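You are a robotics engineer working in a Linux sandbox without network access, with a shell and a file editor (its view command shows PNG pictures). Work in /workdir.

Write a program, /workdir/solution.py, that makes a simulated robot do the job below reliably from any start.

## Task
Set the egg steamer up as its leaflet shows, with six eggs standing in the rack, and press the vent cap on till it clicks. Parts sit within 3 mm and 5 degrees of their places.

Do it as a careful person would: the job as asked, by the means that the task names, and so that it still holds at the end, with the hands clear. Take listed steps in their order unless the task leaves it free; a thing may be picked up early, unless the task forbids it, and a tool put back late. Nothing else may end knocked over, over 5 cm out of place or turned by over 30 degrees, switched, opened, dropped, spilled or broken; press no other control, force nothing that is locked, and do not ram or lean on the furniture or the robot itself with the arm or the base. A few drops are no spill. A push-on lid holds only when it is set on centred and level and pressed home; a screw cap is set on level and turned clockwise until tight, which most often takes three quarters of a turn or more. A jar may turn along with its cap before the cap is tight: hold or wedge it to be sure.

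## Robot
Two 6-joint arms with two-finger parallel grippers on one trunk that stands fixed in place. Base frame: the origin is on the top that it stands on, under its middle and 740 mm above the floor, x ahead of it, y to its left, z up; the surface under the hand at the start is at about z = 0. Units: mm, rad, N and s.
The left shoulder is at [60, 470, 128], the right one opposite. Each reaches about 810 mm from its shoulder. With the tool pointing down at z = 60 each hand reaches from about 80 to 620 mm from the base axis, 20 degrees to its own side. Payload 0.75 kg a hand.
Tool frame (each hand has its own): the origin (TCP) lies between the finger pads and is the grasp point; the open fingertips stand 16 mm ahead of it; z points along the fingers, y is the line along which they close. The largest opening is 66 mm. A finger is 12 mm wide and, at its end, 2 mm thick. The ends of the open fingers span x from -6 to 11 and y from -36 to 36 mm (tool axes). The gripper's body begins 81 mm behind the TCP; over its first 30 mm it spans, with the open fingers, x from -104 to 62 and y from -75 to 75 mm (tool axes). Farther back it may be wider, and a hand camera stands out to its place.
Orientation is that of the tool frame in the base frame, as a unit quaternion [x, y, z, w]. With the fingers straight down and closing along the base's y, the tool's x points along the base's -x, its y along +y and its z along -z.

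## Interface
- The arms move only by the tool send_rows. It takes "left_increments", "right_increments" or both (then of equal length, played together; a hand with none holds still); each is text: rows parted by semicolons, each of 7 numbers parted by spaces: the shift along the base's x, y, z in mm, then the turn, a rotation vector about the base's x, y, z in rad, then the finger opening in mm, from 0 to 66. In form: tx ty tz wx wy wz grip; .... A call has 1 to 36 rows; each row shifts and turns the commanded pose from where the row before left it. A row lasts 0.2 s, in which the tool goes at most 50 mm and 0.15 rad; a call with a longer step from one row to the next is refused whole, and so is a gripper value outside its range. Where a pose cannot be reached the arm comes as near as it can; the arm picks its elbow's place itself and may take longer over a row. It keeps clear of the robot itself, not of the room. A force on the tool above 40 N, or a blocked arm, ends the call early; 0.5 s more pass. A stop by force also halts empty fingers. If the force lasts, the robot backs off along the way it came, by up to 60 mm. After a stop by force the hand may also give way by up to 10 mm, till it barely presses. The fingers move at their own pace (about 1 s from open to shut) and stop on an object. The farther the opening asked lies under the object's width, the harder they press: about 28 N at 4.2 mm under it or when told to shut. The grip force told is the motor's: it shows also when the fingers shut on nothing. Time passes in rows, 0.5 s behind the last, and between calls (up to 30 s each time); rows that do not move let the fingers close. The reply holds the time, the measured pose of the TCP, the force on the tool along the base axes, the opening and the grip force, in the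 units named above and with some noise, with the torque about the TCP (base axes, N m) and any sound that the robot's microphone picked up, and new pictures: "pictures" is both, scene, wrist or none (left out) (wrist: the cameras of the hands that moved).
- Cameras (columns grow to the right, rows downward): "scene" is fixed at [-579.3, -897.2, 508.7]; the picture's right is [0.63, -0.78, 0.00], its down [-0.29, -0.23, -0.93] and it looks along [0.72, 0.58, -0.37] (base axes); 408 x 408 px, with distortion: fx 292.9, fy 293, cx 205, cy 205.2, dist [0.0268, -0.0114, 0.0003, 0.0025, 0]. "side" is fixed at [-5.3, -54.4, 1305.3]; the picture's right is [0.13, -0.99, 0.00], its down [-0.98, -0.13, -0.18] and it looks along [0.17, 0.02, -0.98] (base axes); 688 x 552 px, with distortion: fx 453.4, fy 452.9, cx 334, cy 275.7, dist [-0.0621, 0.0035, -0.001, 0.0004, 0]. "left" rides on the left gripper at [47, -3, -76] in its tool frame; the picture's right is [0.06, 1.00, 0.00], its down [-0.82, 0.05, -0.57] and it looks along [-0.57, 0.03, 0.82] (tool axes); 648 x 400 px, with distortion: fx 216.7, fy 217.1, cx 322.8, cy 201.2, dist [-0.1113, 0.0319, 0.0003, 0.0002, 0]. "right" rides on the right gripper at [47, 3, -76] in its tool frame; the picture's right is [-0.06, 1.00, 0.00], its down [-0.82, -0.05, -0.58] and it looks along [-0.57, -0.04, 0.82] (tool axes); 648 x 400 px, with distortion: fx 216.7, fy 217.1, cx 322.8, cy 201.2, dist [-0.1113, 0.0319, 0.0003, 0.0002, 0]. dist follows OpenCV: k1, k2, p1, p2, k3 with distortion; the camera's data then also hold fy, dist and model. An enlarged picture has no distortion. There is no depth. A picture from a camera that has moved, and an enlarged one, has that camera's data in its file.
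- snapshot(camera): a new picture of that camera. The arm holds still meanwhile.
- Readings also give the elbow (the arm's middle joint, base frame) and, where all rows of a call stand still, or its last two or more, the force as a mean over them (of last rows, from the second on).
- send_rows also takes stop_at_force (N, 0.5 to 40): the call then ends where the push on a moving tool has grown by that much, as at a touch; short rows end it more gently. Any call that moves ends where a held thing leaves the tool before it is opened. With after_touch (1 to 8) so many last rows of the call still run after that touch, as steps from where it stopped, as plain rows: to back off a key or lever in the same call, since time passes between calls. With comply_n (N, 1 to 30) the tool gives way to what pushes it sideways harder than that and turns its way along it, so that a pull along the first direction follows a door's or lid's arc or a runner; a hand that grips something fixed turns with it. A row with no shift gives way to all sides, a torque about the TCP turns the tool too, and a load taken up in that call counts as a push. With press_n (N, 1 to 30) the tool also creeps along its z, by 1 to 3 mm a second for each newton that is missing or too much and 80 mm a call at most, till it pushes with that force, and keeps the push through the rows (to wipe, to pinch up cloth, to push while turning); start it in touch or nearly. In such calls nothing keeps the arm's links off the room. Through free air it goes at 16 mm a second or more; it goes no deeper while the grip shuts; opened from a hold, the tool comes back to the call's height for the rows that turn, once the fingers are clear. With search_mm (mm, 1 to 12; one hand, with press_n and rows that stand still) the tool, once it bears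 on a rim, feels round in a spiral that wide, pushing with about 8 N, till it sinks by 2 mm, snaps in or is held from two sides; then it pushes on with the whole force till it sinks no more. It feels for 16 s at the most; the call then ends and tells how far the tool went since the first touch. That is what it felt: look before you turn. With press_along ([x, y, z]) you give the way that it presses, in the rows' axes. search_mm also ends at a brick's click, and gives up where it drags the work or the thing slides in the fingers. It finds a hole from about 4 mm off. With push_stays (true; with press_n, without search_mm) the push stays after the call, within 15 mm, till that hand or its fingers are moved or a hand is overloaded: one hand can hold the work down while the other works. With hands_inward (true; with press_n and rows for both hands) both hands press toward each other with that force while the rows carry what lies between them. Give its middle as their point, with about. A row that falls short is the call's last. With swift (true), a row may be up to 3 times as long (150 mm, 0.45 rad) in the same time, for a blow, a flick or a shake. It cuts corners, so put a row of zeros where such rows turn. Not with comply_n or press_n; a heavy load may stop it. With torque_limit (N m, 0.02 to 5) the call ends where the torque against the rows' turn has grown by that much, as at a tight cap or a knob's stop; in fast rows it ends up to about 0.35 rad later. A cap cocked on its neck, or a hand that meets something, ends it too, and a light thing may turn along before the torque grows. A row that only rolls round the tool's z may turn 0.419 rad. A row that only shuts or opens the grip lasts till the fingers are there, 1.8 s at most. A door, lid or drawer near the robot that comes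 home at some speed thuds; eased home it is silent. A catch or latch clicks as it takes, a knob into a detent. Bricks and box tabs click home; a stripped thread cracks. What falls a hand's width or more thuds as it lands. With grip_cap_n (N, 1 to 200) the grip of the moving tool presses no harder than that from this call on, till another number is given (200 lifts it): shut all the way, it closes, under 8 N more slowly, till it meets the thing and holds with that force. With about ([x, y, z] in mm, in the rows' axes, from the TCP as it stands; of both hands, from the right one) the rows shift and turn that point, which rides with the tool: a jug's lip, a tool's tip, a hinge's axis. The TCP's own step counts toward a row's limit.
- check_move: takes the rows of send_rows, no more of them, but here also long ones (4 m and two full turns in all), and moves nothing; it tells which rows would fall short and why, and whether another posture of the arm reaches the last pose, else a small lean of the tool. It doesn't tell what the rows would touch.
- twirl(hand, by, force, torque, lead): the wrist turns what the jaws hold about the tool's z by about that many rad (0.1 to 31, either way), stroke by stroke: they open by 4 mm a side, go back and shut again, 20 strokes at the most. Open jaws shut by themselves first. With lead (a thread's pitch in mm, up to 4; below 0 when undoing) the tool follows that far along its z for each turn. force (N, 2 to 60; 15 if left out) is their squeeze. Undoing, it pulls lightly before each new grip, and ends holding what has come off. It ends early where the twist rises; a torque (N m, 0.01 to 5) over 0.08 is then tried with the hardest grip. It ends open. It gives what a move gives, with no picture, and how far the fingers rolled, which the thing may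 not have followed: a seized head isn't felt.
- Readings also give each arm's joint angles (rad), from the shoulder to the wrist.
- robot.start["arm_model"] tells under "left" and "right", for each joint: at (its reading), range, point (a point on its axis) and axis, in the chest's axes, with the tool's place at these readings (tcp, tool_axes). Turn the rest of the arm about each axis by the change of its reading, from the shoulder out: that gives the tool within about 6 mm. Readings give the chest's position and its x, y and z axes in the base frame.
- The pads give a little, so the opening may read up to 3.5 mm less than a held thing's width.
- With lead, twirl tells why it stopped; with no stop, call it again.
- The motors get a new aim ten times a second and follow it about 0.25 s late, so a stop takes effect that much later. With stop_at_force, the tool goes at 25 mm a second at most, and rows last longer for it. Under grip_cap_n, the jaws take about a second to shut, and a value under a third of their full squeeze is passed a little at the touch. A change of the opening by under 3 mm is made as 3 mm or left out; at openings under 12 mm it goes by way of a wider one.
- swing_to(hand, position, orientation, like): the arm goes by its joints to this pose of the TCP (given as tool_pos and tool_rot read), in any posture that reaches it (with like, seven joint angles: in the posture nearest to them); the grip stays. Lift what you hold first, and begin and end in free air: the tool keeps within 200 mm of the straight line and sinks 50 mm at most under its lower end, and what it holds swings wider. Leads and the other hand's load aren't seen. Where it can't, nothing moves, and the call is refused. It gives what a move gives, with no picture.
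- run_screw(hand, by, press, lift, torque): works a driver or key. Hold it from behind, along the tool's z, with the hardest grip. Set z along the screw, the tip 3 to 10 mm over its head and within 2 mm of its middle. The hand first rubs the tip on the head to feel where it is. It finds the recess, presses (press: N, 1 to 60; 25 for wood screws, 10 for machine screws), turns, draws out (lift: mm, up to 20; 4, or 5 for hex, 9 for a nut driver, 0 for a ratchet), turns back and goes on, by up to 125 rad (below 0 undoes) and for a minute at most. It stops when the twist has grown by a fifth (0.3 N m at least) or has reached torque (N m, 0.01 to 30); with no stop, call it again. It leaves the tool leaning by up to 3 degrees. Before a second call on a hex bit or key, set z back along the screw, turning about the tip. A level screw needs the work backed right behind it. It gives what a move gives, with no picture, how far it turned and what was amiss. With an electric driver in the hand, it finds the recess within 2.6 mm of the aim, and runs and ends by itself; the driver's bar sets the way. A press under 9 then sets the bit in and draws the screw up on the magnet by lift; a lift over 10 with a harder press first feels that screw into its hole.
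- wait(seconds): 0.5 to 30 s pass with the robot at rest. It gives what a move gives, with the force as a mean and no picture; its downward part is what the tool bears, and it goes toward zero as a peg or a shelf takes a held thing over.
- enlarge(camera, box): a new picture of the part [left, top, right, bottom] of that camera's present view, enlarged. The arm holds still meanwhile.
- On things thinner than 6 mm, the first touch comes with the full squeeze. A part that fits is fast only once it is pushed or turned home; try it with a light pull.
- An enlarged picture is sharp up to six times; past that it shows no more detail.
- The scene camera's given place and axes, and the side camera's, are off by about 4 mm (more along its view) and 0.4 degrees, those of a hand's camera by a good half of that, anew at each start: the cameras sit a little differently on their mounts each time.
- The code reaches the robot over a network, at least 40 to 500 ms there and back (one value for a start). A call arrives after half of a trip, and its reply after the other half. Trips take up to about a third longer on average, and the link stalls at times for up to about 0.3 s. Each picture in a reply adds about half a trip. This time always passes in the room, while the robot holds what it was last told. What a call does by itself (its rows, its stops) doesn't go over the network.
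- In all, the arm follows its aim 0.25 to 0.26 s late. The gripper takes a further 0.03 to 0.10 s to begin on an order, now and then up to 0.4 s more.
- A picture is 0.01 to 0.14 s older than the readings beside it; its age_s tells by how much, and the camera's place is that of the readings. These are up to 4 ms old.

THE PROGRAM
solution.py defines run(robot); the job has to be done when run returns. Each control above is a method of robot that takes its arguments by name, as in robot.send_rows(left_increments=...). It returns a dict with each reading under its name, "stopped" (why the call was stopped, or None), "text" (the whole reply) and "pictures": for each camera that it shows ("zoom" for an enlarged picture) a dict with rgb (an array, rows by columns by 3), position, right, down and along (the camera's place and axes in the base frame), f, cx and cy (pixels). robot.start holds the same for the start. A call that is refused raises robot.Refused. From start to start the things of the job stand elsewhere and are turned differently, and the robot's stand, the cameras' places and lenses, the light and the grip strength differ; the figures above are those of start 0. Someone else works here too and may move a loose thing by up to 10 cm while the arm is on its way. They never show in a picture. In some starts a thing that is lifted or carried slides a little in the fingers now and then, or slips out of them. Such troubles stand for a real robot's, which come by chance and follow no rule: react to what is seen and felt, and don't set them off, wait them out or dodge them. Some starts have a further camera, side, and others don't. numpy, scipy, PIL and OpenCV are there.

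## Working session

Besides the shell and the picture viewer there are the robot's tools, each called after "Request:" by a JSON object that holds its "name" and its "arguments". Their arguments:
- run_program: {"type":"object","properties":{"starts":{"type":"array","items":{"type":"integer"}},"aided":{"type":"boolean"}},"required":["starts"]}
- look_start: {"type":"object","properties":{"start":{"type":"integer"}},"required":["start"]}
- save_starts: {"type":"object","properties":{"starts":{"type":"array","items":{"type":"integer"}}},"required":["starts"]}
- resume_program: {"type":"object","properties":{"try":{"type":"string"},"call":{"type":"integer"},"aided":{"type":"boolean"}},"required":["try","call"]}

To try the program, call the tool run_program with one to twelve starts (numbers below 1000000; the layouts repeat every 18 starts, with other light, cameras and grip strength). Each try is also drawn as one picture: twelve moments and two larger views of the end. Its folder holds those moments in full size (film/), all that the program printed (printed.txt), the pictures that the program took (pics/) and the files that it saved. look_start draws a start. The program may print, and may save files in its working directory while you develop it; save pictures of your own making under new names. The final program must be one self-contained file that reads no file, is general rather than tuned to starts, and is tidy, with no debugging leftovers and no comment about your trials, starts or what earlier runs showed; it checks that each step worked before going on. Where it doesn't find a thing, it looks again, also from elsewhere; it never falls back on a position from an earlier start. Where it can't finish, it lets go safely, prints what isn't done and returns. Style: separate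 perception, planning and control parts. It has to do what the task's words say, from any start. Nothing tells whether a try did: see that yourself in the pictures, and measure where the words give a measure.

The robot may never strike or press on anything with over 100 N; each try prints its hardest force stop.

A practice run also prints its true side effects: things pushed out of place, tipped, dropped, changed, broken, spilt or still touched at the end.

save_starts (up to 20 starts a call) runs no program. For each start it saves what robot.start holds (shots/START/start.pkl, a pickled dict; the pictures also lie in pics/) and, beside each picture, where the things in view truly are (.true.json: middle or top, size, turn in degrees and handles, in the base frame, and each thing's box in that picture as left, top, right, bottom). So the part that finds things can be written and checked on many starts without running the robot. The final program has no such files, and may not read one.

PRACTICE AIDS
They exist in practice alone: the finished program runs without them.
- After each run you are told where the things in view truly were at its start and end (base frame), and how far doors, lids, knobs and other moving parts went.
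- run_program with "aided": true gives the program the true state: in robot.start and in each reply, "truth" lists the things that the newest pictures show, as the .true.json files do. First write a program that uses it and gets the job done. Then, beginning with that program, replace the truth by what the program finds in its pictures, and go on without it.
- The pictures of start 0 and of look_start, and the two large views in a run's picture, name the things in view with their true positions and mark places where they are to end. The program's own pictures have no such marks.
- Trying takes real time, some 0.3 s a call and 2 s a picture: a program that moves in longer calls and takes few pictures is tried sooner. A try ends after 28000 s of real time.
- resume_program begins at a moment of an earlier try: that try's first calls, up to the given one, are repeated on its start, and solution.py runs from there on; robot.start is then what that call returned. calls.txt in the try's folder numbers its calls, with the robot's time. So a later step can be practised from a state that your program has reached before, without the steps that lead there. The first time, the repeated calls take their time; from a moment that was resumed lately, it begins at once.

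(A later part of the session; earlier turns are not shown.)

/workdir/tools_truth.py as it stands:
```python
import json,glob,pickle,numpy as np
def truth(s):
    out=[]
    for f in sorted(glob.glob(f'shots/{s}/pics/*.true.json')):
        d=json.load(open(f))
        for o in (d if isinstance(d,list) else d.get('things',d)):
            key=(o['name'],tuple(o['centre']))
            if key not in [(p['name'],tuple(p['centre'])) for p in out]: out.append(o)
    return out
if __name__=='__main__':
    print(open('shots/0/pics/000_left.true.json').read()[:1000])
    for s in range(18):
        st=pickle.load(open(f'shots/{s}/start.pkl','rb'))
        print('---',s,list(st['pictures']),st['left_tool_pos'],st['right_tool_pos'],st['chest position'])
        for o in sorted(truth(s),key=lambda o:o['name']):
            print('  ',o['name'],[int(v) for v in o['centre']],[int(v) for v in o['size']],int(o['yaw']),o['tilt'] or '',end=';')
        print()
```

View /workdir/tmp/sides0.png

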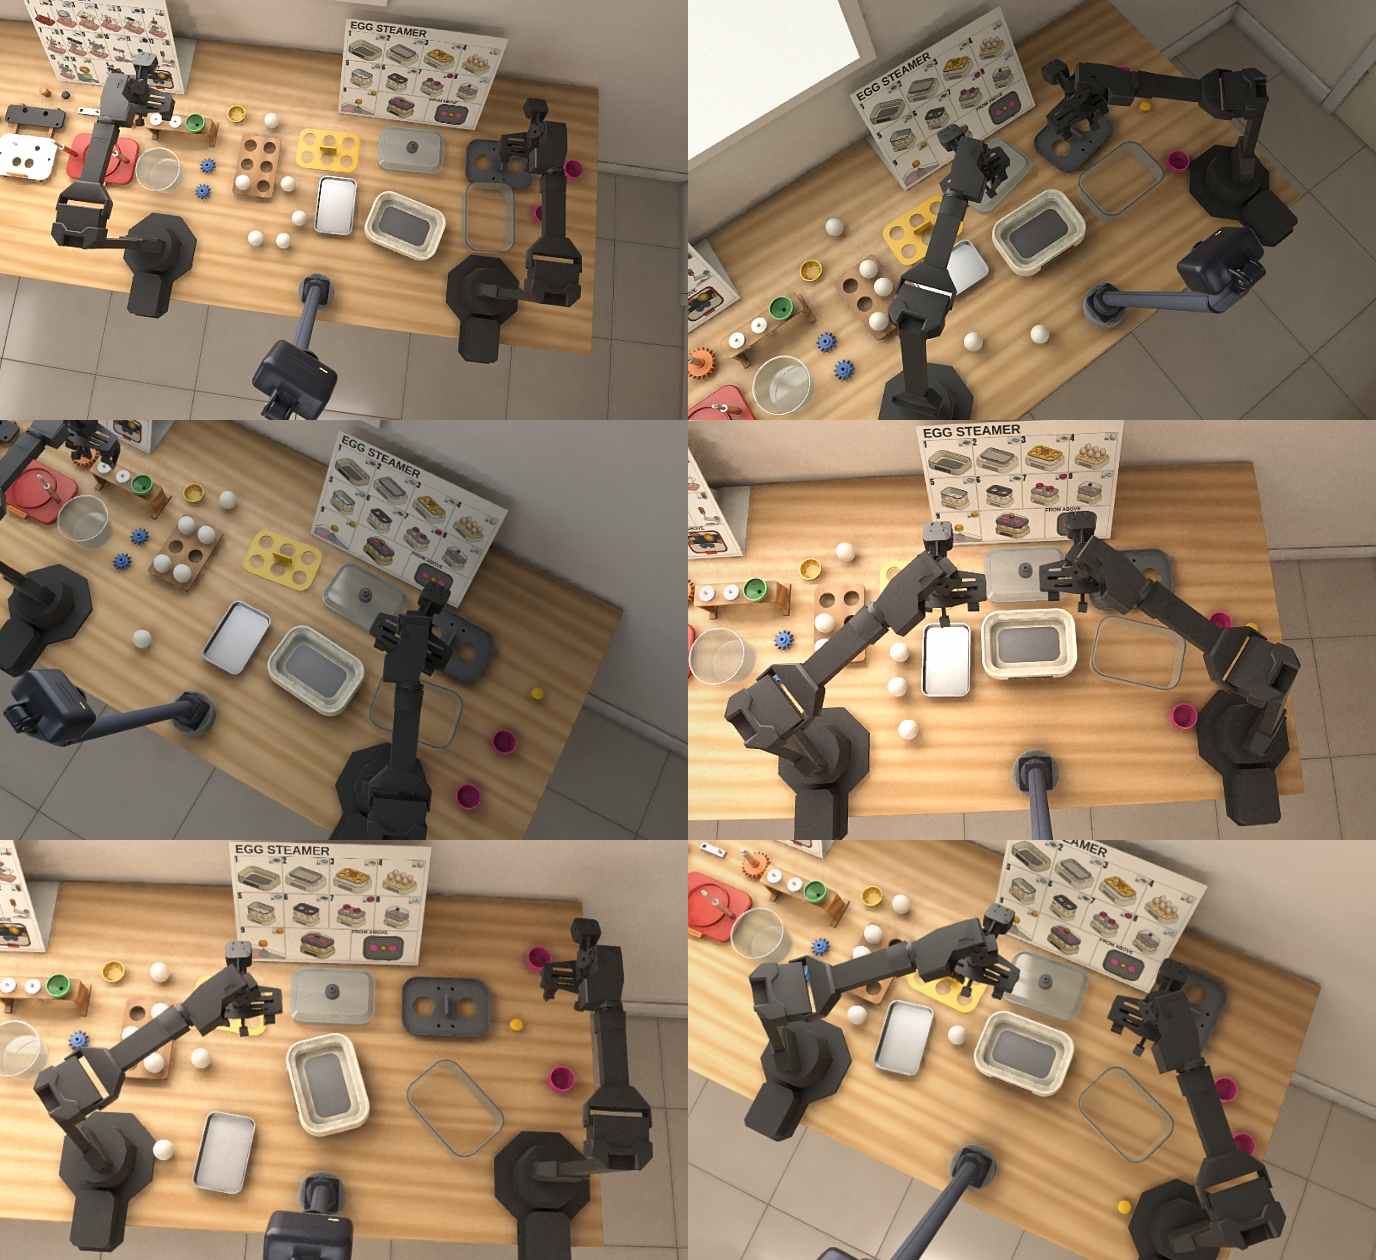

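View /workdir/tmp/sides1.png

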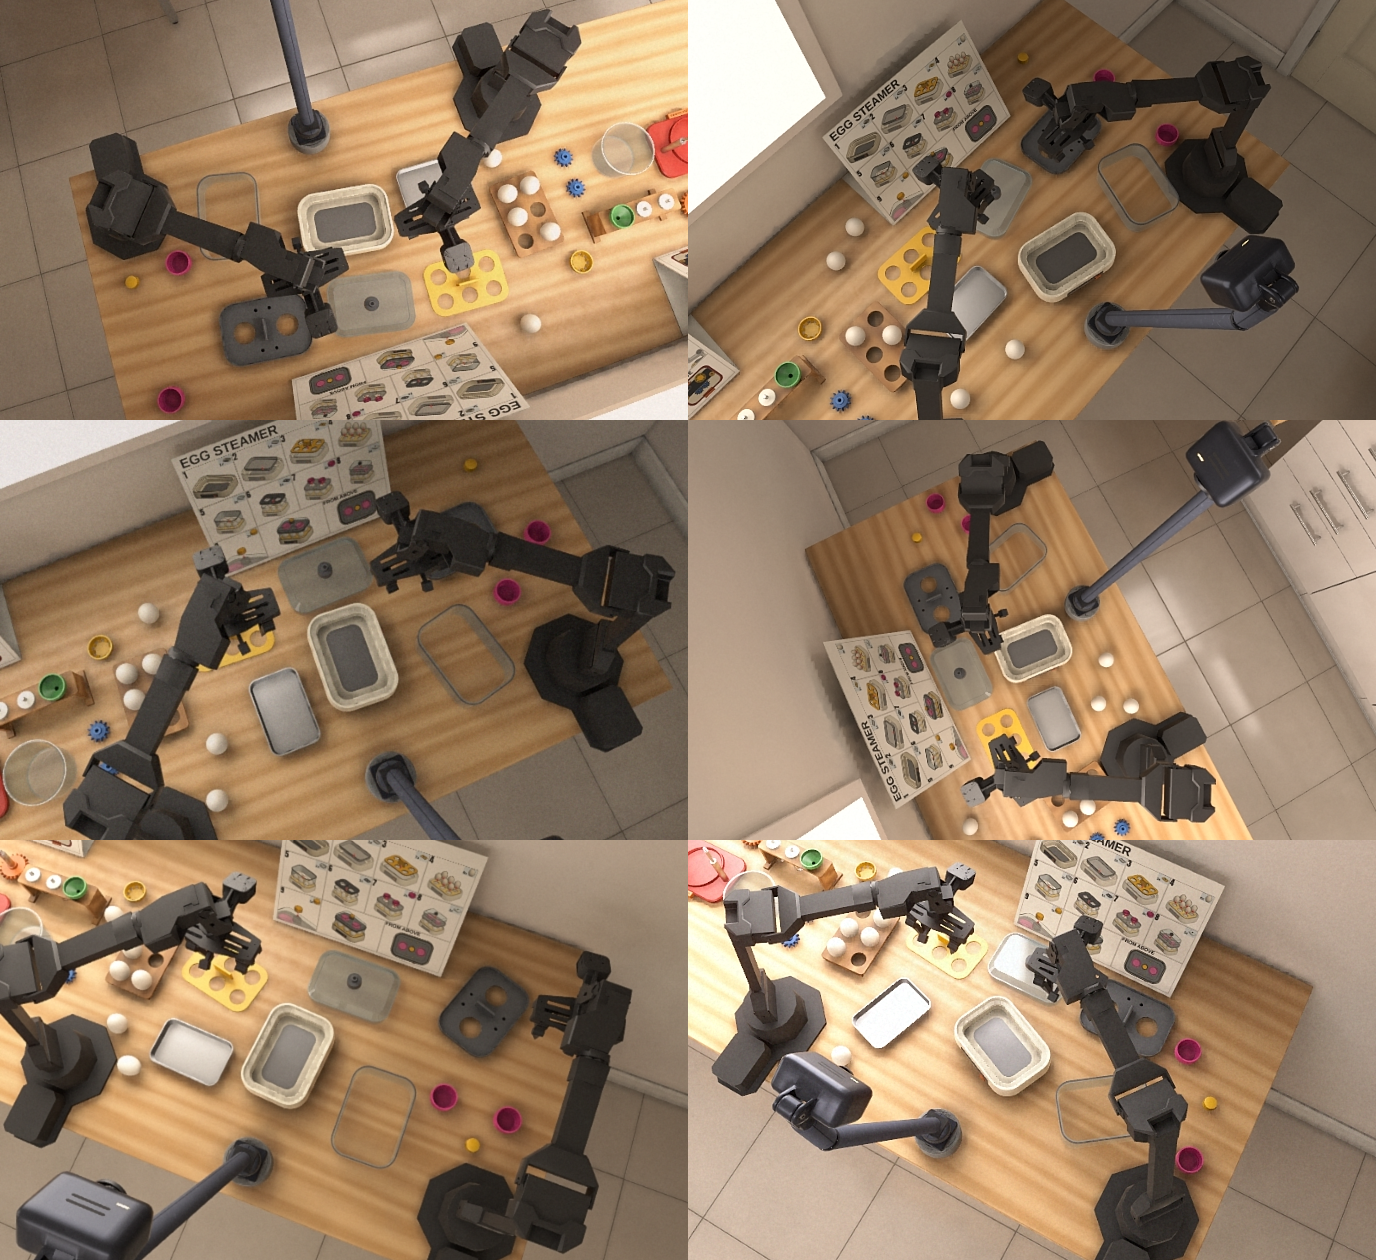

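View /workdir/tmp/sides2.png

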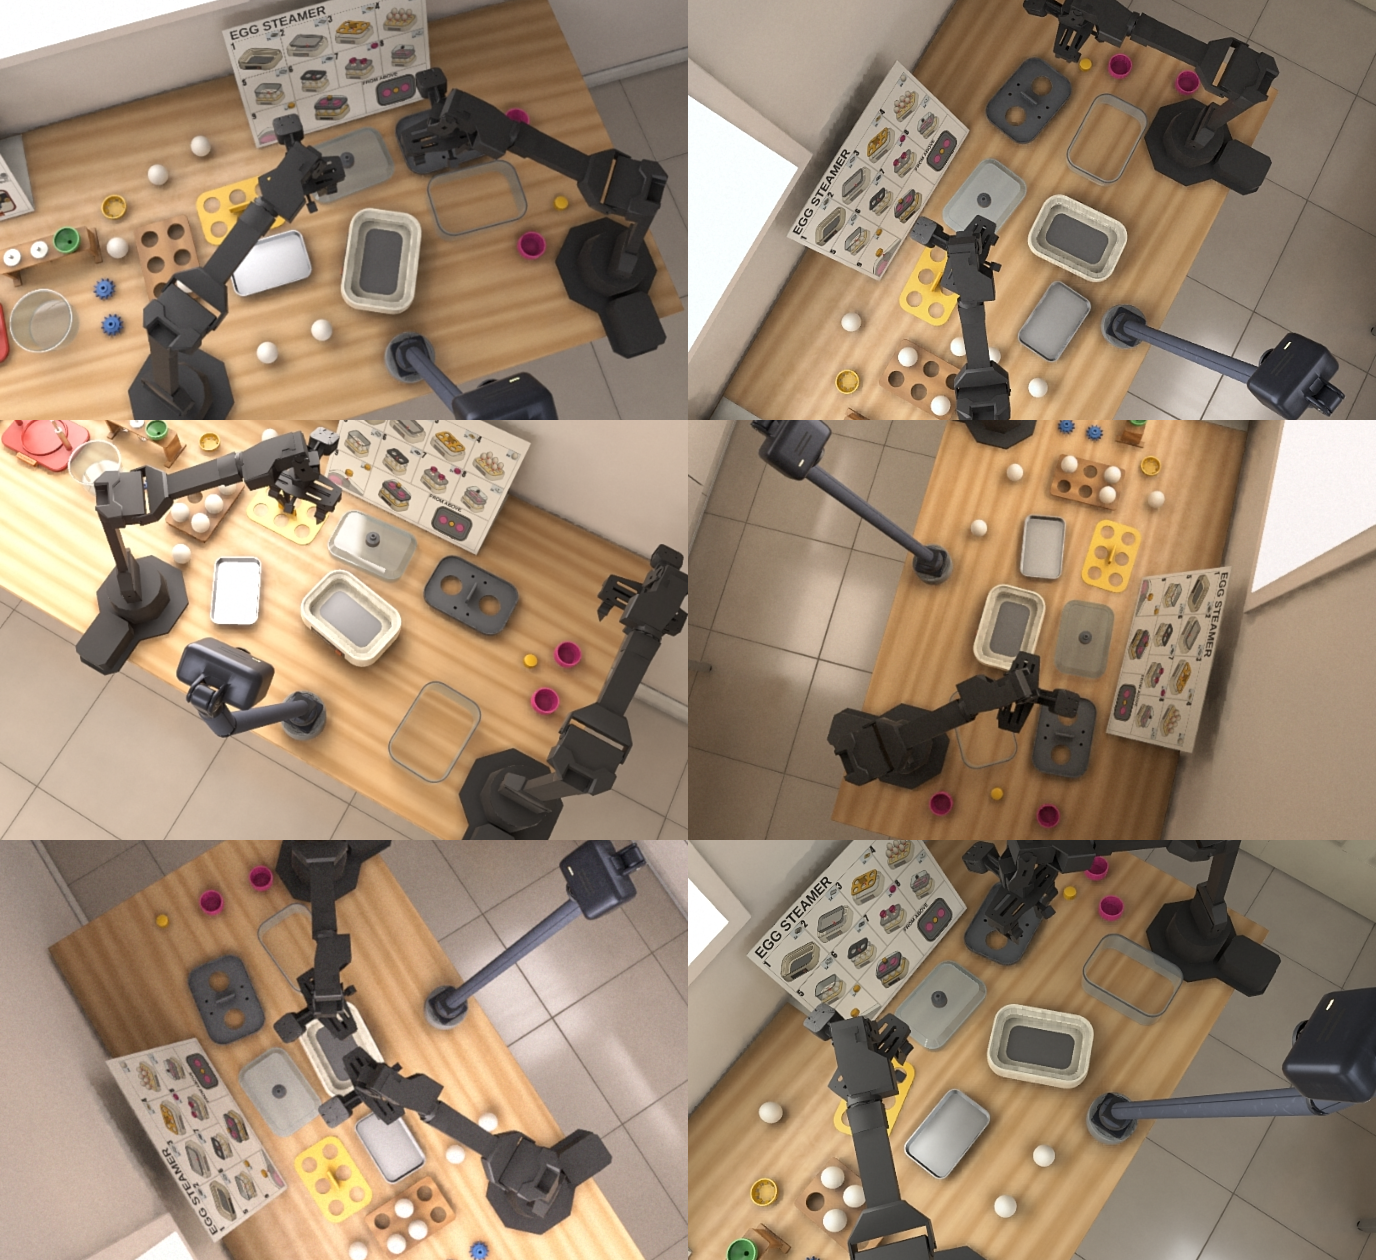

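Request:
{"name": "save_starts", "arguments": {"starts": [18,19,28,37,46,101,202,303,404,505,1006,2007,30008,40009,500010,600011,700012,800013,900014,999999]}}

```text
shots/18: start.pkl, pics/000_scene.true.json, pics/000_right.true.json, pics/000_left.true.json, pics/000_side.true.json
shots/19: start.pkl, pics/000_scene.true.json, pics/000_right.true.json, pics/000_left.true.json, pics/000_side.true.json
shots/28: start.pkl, pics/000_scene.true.json, pics/000_right.true.json, pics/000_left.true.json, pics/000_side.true.json
shots/37: start.pkl, pics/000_scene.true.json, pics/000_right.true.json, pics/000_left.true.json, pics/000_side.true.json
shots/46: start.pkl, pics/000_scene.true.json, pics/000_right.true.json, pics/000_left.true.json, pics/000_side.true.json
shots/101: start.pkl, pics/000_scene.true.json, pics/000_right.true.json, pics/000_left.true.json, pics/000_side.true.json
shots/202: start.pkl, pics/000_scene.true.json, pics/000_right.true.json, pics/000_left.true.json, pics/000_side.true.json
shots/303: start.pkl, pics/000_scene.true.json, pics/000_right.true.json, pics/000_left.true.json, pics/000_side.true.json
shots/404: start.pkl, pics/000_scene.true.json, pics/000_right.true.json, pics/000_left.true.json, pics/000_side.true.json
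shots/505: start.pkl, pics/000_scene.true.json, pics/000_right.true.json, pics/000_left.true.json, pics/000_side.true.json
shots/1006: start.pkl, pics/000_scene.true.json, pics/000_right.true.json, pics/000_left.true.json, pics/000_side.true.json
shots/2007: start.pkl, pics/000_scene.true.json, pics/000_right.true.json, pics/000_left.true.json, pics/000_side.true.json
shots/30008: start.pkl, pics/000_scene.true.json, pics/000_right.true.json, pics/000_left.true.json, pics/000_side.true.json
shots/40009: start.pkl, pics/000_scene.true.json, pics/000_right.true.json, pics/000_left.true.json, pics/000_side.true.json
shots/500010: start.pkl, pics/000_scene.true.json, pics/000_right.true.json, pics/000_left.true.json, pics/000_side.true.json
shots/600011: start.pkl, pics/000_scene.true.json, pics/000_right.true.json, pics/000_left.true.json, pics/000_side.true.json
shots/700012: start.pkl, pics/000_scene.true.json, pics/000_right.true.json, pics/000_left.true.json, pics/000_side.true.json
shots/800013: start.pkl, pics/000_scene.true.json, pics/000_right.true.json, pics/000_left.true.json, pics/000_side.true.json
shots/900014: start.pkl, pics/000_scene.true.json, pics/000_right.true.json, pics/000_left.true.json, pics/000_side.true.json
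shots/999999: start.pkl, pics/000_scene.true.json, pics/000_right.true.json, pics/000_left.true.json, pics/000_side.true.json
```

```bash
cd /workdir; python3 -c "
import pickle,os,numpy as np
from tools_truth import truth
for s in sorted(int(x) for x in os.listdir('shots')):
    if s<18: continue
    st=pickle.load(open(f'shots/{s}/start.pkl','rb'))
    p=st['pictures']
    T=truth(s)
    print(s,s%18,{k:(v['rgb'].shape[:2],np.round(v['position']).tolist(),v['f']) for k,v in p.items()if k in ('side','scene')},p['left']['f'],p['right']['f'],p['left']['rgb'].shape,[ (o['centre'],o['yaw']) for o in T if o['name']=='steamer base'],[(o['name'],o['tilt']) for o in T if o['tilt']],st['left_tool_pos'])
"; cat shots/10/pics/000_left.true.json | head -c 3000
```

```text
18 0 {'scene': ((408, 408), [-561.0, 583.0, 623.0], 314.6), 'side': ((552, 688), [-124.0, -643.0, 1550.0], 701.9)} 216.7 216.7 (400, 648, 3) [([219.0, -226.0, 26.0], 75.0)] [] [395.2, 470.7, 203.4]
19 1 {'scene': ((408, 408), [-524.0, -735.0, 474.0], 304.4), 'side': ((552, 688), [-70.0, -270.0, 1176.0], 613.4)} 216.7 216.7 (400, 648, 3) [([237.0, 13.0, 26.0], -92.0)] [] [325.6, 136.1, 271.5]
28 10 {'scene': ((408, 408), [-226.0, -895.0, 407.0], 351.4), 'side': ((552, 688), [-6.0, -234.0, 1180.0], 550.1)} 216.7 216.7 (400, 648, 3) [([243.0, 9.0, 26.0], 176.0)] [('white egg', 76)] [313.8, 161.8, 225.5]
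37 1 {'scene': ((408, 408), [-544.0, -751.0, 362.0], 301.9), 'side': ((552, 688), [-119.0, 132.0, 1550.0], 635.3)} 216.7 216.7 (400, 648, 3) [([237.0, 14.0, 26.0], -92.0)] [] [329.6, 123.8, 224.1]
46 10 {'scene': ((408, 408), [-651.0, -1002.0, 503.0], 450.6), 'side': ((552, 688), [-133.0, 137.0, 1532.0], 669.1)} 216.7 216.7 (400, 648, 3) [([243.0, 9.0, 26.0], 176.0)] [('white egg', 76)] [304.8, 179.0, 253.9]
101 11 {'scene': ((408, 408), [-439.0, -713.0, 481.0], 347.5), 'side': ((552, 688), [424.0, -236.0, 1162.0], 459.9)} 216.7 216.7 (400, 648, 3) [([240.0, -23.0, 26.0], -114.0)] [] [332.6, 116.3, 253.4]
202 4 {'scene': ((408, 408), [78.0, -1008.0, 534.0], 333.3), 'side': ((552, 688), [351.0, 60.0, 1574.0], 489.2)} 216.7 216.7 (400, 648, 3) [([243.0, 3.0, 26.0], -163.0)] [] [322.1, 144.4, 225.3]
303 15 {'scene': ((408, 408), [486.0, -1057.0, 415.0], 461.0), 'side': ((552, 688), [45.0, -371.0, 1116.0], 477.7)} 216.7 216.7 (400, 648, 3) [([236.0, -114.0, 26.0], -91.0)] [] [288.1, 10.7, 223.8]
404 8 {'scene': ((408, 408), [-534.0, -1078.0, 693.0], 470.9), 'side': ((552, 688), [-136.0, 12.0, 1511.0], 667.0)} 216.7 216.7 (400, 648, 3) [([258.0, -31.0, 26.0], -4.0)] [] [333.0, 113.9, 224.6]
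505 1 {'scene': ((408, 408), [618.0, -1283.0, 579.0], 545.2), 'side': ((552, 688), [44.0, 64.0, 1229.0], 383.9)} 216.7 216.7 (400, 648, 3) [([237.0, 13.0, 26.0], -92.0)] [] [338.8, 94.5, 223.3]
1006 16 {'scene': ((408, 408), [-679.0, -1027.0, 501.0], 447.7), 'side': ((552, 688), [-1.0, 253.0, 1121.0], 510.4)} 216.7 216.7 (400, 648, 3) [([263.0, -46.0, 26.0], -95.0)] [] [325.1, 136.8, 264.0]
2007 9 {'scene': ((408, 408), [-704.0, 1316.0, 903.0], 545.2), 'side': ((552, 688), [-152.0, -365.0, 1432.0], 580.2)} 216.7 216.7 (400, 648, 3) [([193.0, 57.0, 26.0], 176.0)] [] [339.5, 242.9, 225.9]
30008 2 {'scene': ((408, 408), [-392.0, -1304.0, 683.0], 541.7), 'side': ((552, 688), [16.0, -6.0, 1246.0], 473.4)} 216.7 216.7 (400, 648, 3) [([231.0, -202.0, 26.0], 84.0)] [] [395.3, 470.6, 203.4]
40009 13 {'scene': ((408, 408), [-404.0, -1202.0, 614.0], 538.5), 'side': ((552, 688), [65.0, 108.0, 1126.0], 530.8)} 216.7 216.7 (400, 648, 3) [([190.0, -130.0, 26.0], 3.0)] [] [287.9, 14.5, 224.4]
500010 6 {'scene': ((408, 408), [-264.0, -1214.0, 672.0], 503.2), 'side': ((552, 688), [529.0, 81.0, 1189.0], 508.3)} 216.7 216.7 (400, 648, 3) [([235.0, 15.0, 26.0], -98.0)] [] [314.9, 159.4, 260.3]
600011 17 {'scene': ((408, 408), [-98.0, -890.0, 570.0], 371.0), 'side': ((552, 688), [25.0, 305.0, 1117.0], 543.4)} 216.7 216.7 (400, 648, 3) [([207.0, -49.0, 26.0], 23.0)] [] [316.9, 154.5, 225.3]
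700012 10 {'scene': ((408, 408), [-55.0, -964.0, 432.0], 324.5), 'side': ((552, 688), [48.0, -78.0, 1220.0], 479.4)} 216.7 216.7 (400, 648, 3) [([243.0, 9.0, 26.0], 176.0)] [('white egg', 76)] [316.4, 157.2, 280.2]
800013 3 {'scene': ((408, 408), [480.0, 922.0, 413.0], 394.0), 'side': ((552, 688), [-56.0, -579.0, 948.0], 541.8)} 216.7 216.7 (400, 648, 3) [([283.0, 0.0, 26.0], -90.0)] [] [364.5, 203.2, 224.3]
900014 14 {'scene': ((408, 408), [-397.0, -689.0, 565.0], 297.2), 'side': ((552, 688), [234.0, -84.0, 1553.0], 559.5)} 216.7 216.7 (400, 648, 3) [([245.0, 20.0, 26.0], -102.0)] [] [336.0, 248.7, 270.7]
999999 9 {'scene': ((408, 408), [-143.0, 862.0, 584.0], 320.4), 'side': ((552, 688), [-187.0, -160.0, 1466.0], 634.0)} 216.7 216.7 (400, 648, 3) [([193.0, 57.0, 26.0], 176.0)] [] [353.2, 222.7, 225.6]
{"time_s": 0.0, "things": [{"name": "steamer base", "centre": [243.0, 9.0, 26.0], "size": [214.0, 158.0, 51.0], "yaw": 176.0, "tilt": 0, "foot_top_z": [0.0, 51.0], "box": [123, -4, 283, 134]}, {"name": "water dish", "centre": [177.0, 214.0, 10.0], "size": [169.0, 109.0, 19.0], "yaw": 87.0, "tilt": 0, "foot_top_z": [0.0, 19.0], "box": [312, -5, 461, 25]}, {"name": "egg rack", "centre": [377.0, 225.0, 17.0], "size": [186.0, 126.0, 34.0], "yaw": -103.0, "tilt": 0, "foot_top_z": [0.0, 34.0], "box": [316, 82, 447, 177]}, {"name": "clear collar", "centre": [178.0, -212.0, 30.0], "size": [199.0, 139.0, 60.0], "yaw": 1.0, "tilt": 0, "foot_top_z": [0.0, 60.0], "box": [-62, -35, 120, 82]}, {"name": "upper tier", "centre": [500.0, -364.0, 18.0], "size": [203.0, 143.0, 35.0], "yaw": -20.0, "tilt": 0, "foot_top_z": [0.0, 35.0], "box": [18, 155, 127, 246]}, {"name": "omelette cup", "centre": [277.0, -339.0, 13.0], "size": [56.0, 56.0, 26.0], "yaw": -57.0, "tilt": 0, "foot_top_z": [0.0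, 26.0], "box": [-37, 50, 14, 101]}, {"name": "omelette cup", "centre": [278.0, -483.0, 13.0], "size": [56.0, 56.0, 26.0], "yaw": -52.0, "tilt": 0, "foot_top_z": [0.0, 26.0]}, {"name": "steamer lid", "centre": [450.0, -69.0, 32.0], "size": [194.0, 134.0, 63.0], "yaw": -90.0, "tilt": 0, "foot_top_z": [0.0, 63.0], "box": [145, 141, 267, 217]}, {"name": "white egg", "centre": [290.0, 443.0, 36.0], "size": [43.0, 43.0, 56.0], "yaw": -2.0, "tilt": 0, "foot_top_z": [8.0, 64.0], "box": [535, 54, 599, 96]}, {"name": "white egg", "centre": [349.0, 441.0, 36.0], "size": [43.0, 43.0, 56.0], "yaw": -2.0, "tilt": 0, "foot_top_z": [8.0, 64.0], "box": [512, 108, 559, 141]}, {"name": "white egg", "centre": [98.0, 327.0, 22.0], "size": [43.0, 43.0, 56.0], "yaw": 41.0, "tilt": 76, "foot_top_z": [-10.0, 55.0]}, {"name": "white egg", "centre": [287.0, 385.0, 36.0], "size": [43.0, 43.0, 56.0], "yaw": -2.0, "tilt": 0, "foot_top_z": [8.0, 64.0], "box": [492, 55, 545, 96]}, {"name": "white egg", "centre": [175.0, 394.0, 28.0], "size": [43.0, 43.0, 56.0], "yaw": 15.0, "tilt": 0, "foot_top_z": [0.0, 56.0]}, {"name": "white egg", "centre": [414.0, 524.0, 28.0], "size": [43.0, 43.0, 56.0], "yaw": -94.0, "tilt": 0, "foot_top_z": [0.0, 56.0], "box": [538, 150, 583, 178]}, {"name": "vent cap", "centre": [202.0, -430.0, 8.0], "size": [30.0, 30.0, 16.0], "yaw": 99.0, "tilt": 0, "foot_top_z": [0.0, 16.0]}, {"name": "wooden egg stand", "centre": [348.0, 412.0, 11.0], "size": [184.0, 120.0, 22.0], "yaw": -2.0, "tilt": 0, "foot_top_z": [0.0, 22.0], "box": [445, 41, 596, 178]}]}
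```

```bash
cd /workdir; cat > solution.py <<'E'
import pickle, os, sys, numpy as np
from scipy.spatial.transform import Rotation as Rot
def run(robot):
    print(os.getcwd(), os.listdir('.'), os.path.exists('/workdir/tools_truth.py'))
    def show(tag,r,h='left'):
        print(tag,r['t'],r[h+'_tool_pos'],np.round(np.degrees((Rot.from_quat(r[h+'_tool_rot'])*Rot.from_quat([0,1,0,0]).inv()).as_rotvec()),2),r[h+'_contact_force'],r[h+'_joint angles'],r[h+'_width'],r['stopped'])
    def mv(d,n,w=(0,0,0),g=66,z=0,**k):
        rows=[' '.join('%.4f'%v for v in list(np.array(d)/n)+list(np.array(w)/n)+[g])]*n+['0 0 0 0 0 0 %g'%g]*z
        r=robot.send_rows(left_increments=';'.join(rows),**k); show(str((d,n,w,z)),r); return r
    show('start',robot.start)
    r=mv((0,0,0),1); print(r['text'])
    mv((0,0,0),3)
    mv((0,0,50),3)
    mv((0,0,0),3)
    mv((0,0,0),3)
    show('wait',robot.wait(seconds=2))
    mv((0,0,-50),3)
    mv((0,0,0),3)
    for i in range(6): mv((1,0,0),1)
    for i in range(8): mv((-1,0,0),1)
    for i in range(6): mv((0,1,0),1)
    for i in range(8): mv((0,-1,0),1)
    for i in range(8): mv((0,0,1),1)
    for i in range(10): mv((0,0,-1),1)
    mv((-100,0,0),4)
    mv((0,0,0),3)
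    mv((100,0,0),4)
    mv((0,0,0),3)
    mv((0,0,0),4,(0,0,0.5))
    mv((0,0,0),4,(0,0,-0.5))
    mv((0,0,0),4,(0,0.3,0))
    mv((0,0,0),4,(0,-0.3,0))
    r=mv((0,0,0),1,g=0,pictures='wrist'); print(r['text'])
    r=mv((0,0,0),1,g=20,pictures='wrist')
    r=mv((0,0,0),1,g=45,pictures='wrist')
    print(robot.check_move(left_increments='300 0 0 0 0 0 60'))
E
```

```text
(no output)
```

Request:
{"name": "run_program", "arguments": {"starts": [1]}}

```text
start 1: the program ran to its end; ended at 73 s after 66 calls; force stops 0; side effects: none; picture: runs/004_start1/film.png
truly, at the start (base frame, mm): steamer base middle [237.0, 14.0, 26.0], turned -92.0 degrees; water dish middle [286.0, 246.0, 10.0], turned -92.0 degrees; egg rack middle [425.0, 235.0, 17.0], turned -92.0 degrees; clear collar middle [223.0, -231.0, 30.0], turned -88.0 degrees; upper tier middle [406.0, -229.0, 18.0], turned -78.0 degrees; omelette cup middle [181.0, -395.0, 13.0], turned -82.0 degrees; omelette cup middle [466.0, -451.0, 13.0], turned 142.0 degrees; steamer lid middle [438.0, 12.0, 32.0], turned -78.0 degrees; white egg middle [284.0, 448.0, 36.0], turned 4.0 degrees; white egg middle [38.0, 164.0, 28.0], turned 124.0 degrees; white egg middle [553.0, 410.0, 28.0], turned 1.0 degrees; white egg middle [116.0, 298.0, 28.0], turned -125.0 degrees; white egg middle [348.0, 394.0, 36.0], turned 4.0 degrees; white egg middle [407.0, 399.0, 36.0], turned 4.0 degrees; vent cap middle [360.0, -440.0, 8.0], turned -170.0 degrees; steamer leaflet middle [637.0, 4.0, 133.0], turned -90.0 degrees
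truly, at the end (base frame, mm): steamer base middle [237.0, 14.0, 26.0], turned -92.0 degrees; water dish middle [286.0, 246.0, 10.0], turned -92.0 degrees; egg rack middle [425.0, 235.0, 17.0], turned -92.0 degrees; clear collar middle [223.0, -231.0, 30.0], turned -88.0 degrees; upper tier middle [406.0, -229.0, 18.0], turned -78.0 degrees; omelette cup middle [181.0, -395.0, 13.0], turned -82.0 degrees; omelette cup middle [466.0, -451.0, 13.0], turned 142.0 degrees; steamer lid middle [438.0, 12.0, 32.0], turned -78.0 degrees; white egg middle [284.0, 448.0, 36.0], turned 4.0 degrees; white egg middle [38.0, 164.0, 28.0], turned 124.0 degrees; white egg middle [553.0, 410.0, 28.0], turned 1.0 degrees; white egg middle [116.0, 298.0, 28.0], turned -125.0 degrees; white egg middle [348.0, 394.0, 36.0], turned 4.0 degrees; white egg middle [407.0, 399.0, 36.0], turned 4.0 degrees; vent cap middle [360.0, -440.0, 8.0], turned -170.0 degrees; steamer leaflet middle [637.0, 4.0, 133.0], turned -90.0 degrees
), 0) 60.1 [331.1, 109.0, 222.7] [0.57 0.34 0.  ] [-6.8, 8.8, -4.5] [0.927, 0.337, 0.0, 1.129, 0.0, 1.688, 0.925] 65.9 None
((0, 0, 0), 3, (0, 0, 0), 0) 61.5 [331.4, 108.7, 222.8] [ 0.57  0.34 -0.11] [-7.7, 8.5, -5.1] [0.927, 0.34, 0.0, 1.126, 0.0, 1.689, 0.925] 65.9 None
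((0, 0, 0), 4, (0, 0, 0.5), 0) 63.0 [331.8, 108.1, 223.5] [ 0.81  0.23 27.91] [-7.3, 10.0, -6.4] [0.927, 0.344, 0.0, 1.117, 0.0, 1.695, 1.414] 65.9 None
((0, 0, 0), 4, (0, 0, -0.5), 0) 64.6 [331.9, 107.9, 223.5] [0.69 0.46 0.  ] [-7.5, 10.6, -6.8] [0.927, 0.346, 0.0, 1.115, 0.0, 1.696, 0.925] 65.9 None
((0, 0, 0), 4, (0, 0.3, 0), 0) 66.1 [332.4, 107.1, 222.7] [ 0.69 17.25 -0.11] [-8.7, 10.5, -6.0] [0.833, 0.508, 0.0, 0.888, 0.232, 1.951, 0.894] 65.9 None
((0, 0, 0), 4, (0, -0.3, 0), 0) 67.7 [334.1, 104.3, 215.0] [ 1.37  1.49 -0.34] [9.4, -12.1, 4.8] [0.925, 0.375, 0.0, 1.098, 0.007, 1.703, 0.92] 65.9 None
((0, 0, 0), 1, (0, 0, 0), 0) 69.5 [334.1, 105.1, 215.0] [ 1.37  1.15 -0.34] [7.0, -10.3, 3.1] [0.925, 0.372, 0.0, 1.105, 0.002, 1.7, 0.92] 0.0 None
t: 69.5
left_tool_pos: [334.1, 105.1, 215.0]
left_tool_rot: [0.003, 1.0, 0.012, -0.01]
left_contact_force: [7.0, -10.3, 3.1]
left_mean force: [8.31, -10.86, 3.48]
left_torque: [0.15, 0.03, 0.03]
left_width: 0.0
left_grasp_force: 22.4
left_joint angles: [0.925, 0.372, 0.0, 1.105, 0.002, 1.7, 0.92]
left_elbow: [159.1, 339.1, 386.1]
right_tool_pos: [319.5, -149.8, 247.9]
right_tool_rot: [-0.003, 1.0, -0.006, -0.003]
right_contact_force: [-0.8, -1.1, -0.4]
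right_mean force: [-0.08, 0.0, 0.05]
right_torque: [0.02, 0.0, 0.01]
right_width: 65.9
right_grasp_force: 0.0
right_joint angles: [0.89, 0.197, 0.0, 1.25, -0.002, 1.709, 0.885]
right_elbow: [134.0, -379.0, 410.0]
left joints allow a turn about the tool's z of: [3.84, -2.094]
chest position: [0.0, 0.1, 128.0]
chest axes: [[1.0, 0.0, 0.0], [0.0, 1.0, 0.0], [0.0, 0.0, 1.0]]
((0, 0, 0), 1, (0, 0, 0), 0) 70.9 [333.9, 105.4, 215.3] [ 1.49  1.26 -0.34] [1.9, -2.5, -2.4] [0.925, 0.37, 0.0, 1.105, 0.003, 1.702, 0.92] 19.8 None
((0, 0, 0), 1, (0, 0, 0), 0) 72.4 [334.2, 105.5, 215.5] [ 1.49  1.15 -0.34] [5.8, -6.0, 0.0] [0.925, 0.37, 0.0, 1.105, 0.0, 1.7, 0.92] 45.1 None
{'stopped': None, 'text': 'left hand would fall short: row 1 (row 1: the arm is stretched; short by 192.0 mm and 0.0 rad; no clear posture reaches the last pose from here)', 'left hand would fall short': 'row 1 (row 1: the arm is stretched; short by 192.0 mm and 0.0 rad; no clear posture reaches the last pose from here)', 'pictures': {}}
```

```bash
cd /workdir; cat runs/003*/printed.txt | cut -c1-400
```

```text
cat: 'runs/003*/printed.txt': No such file or directory
```

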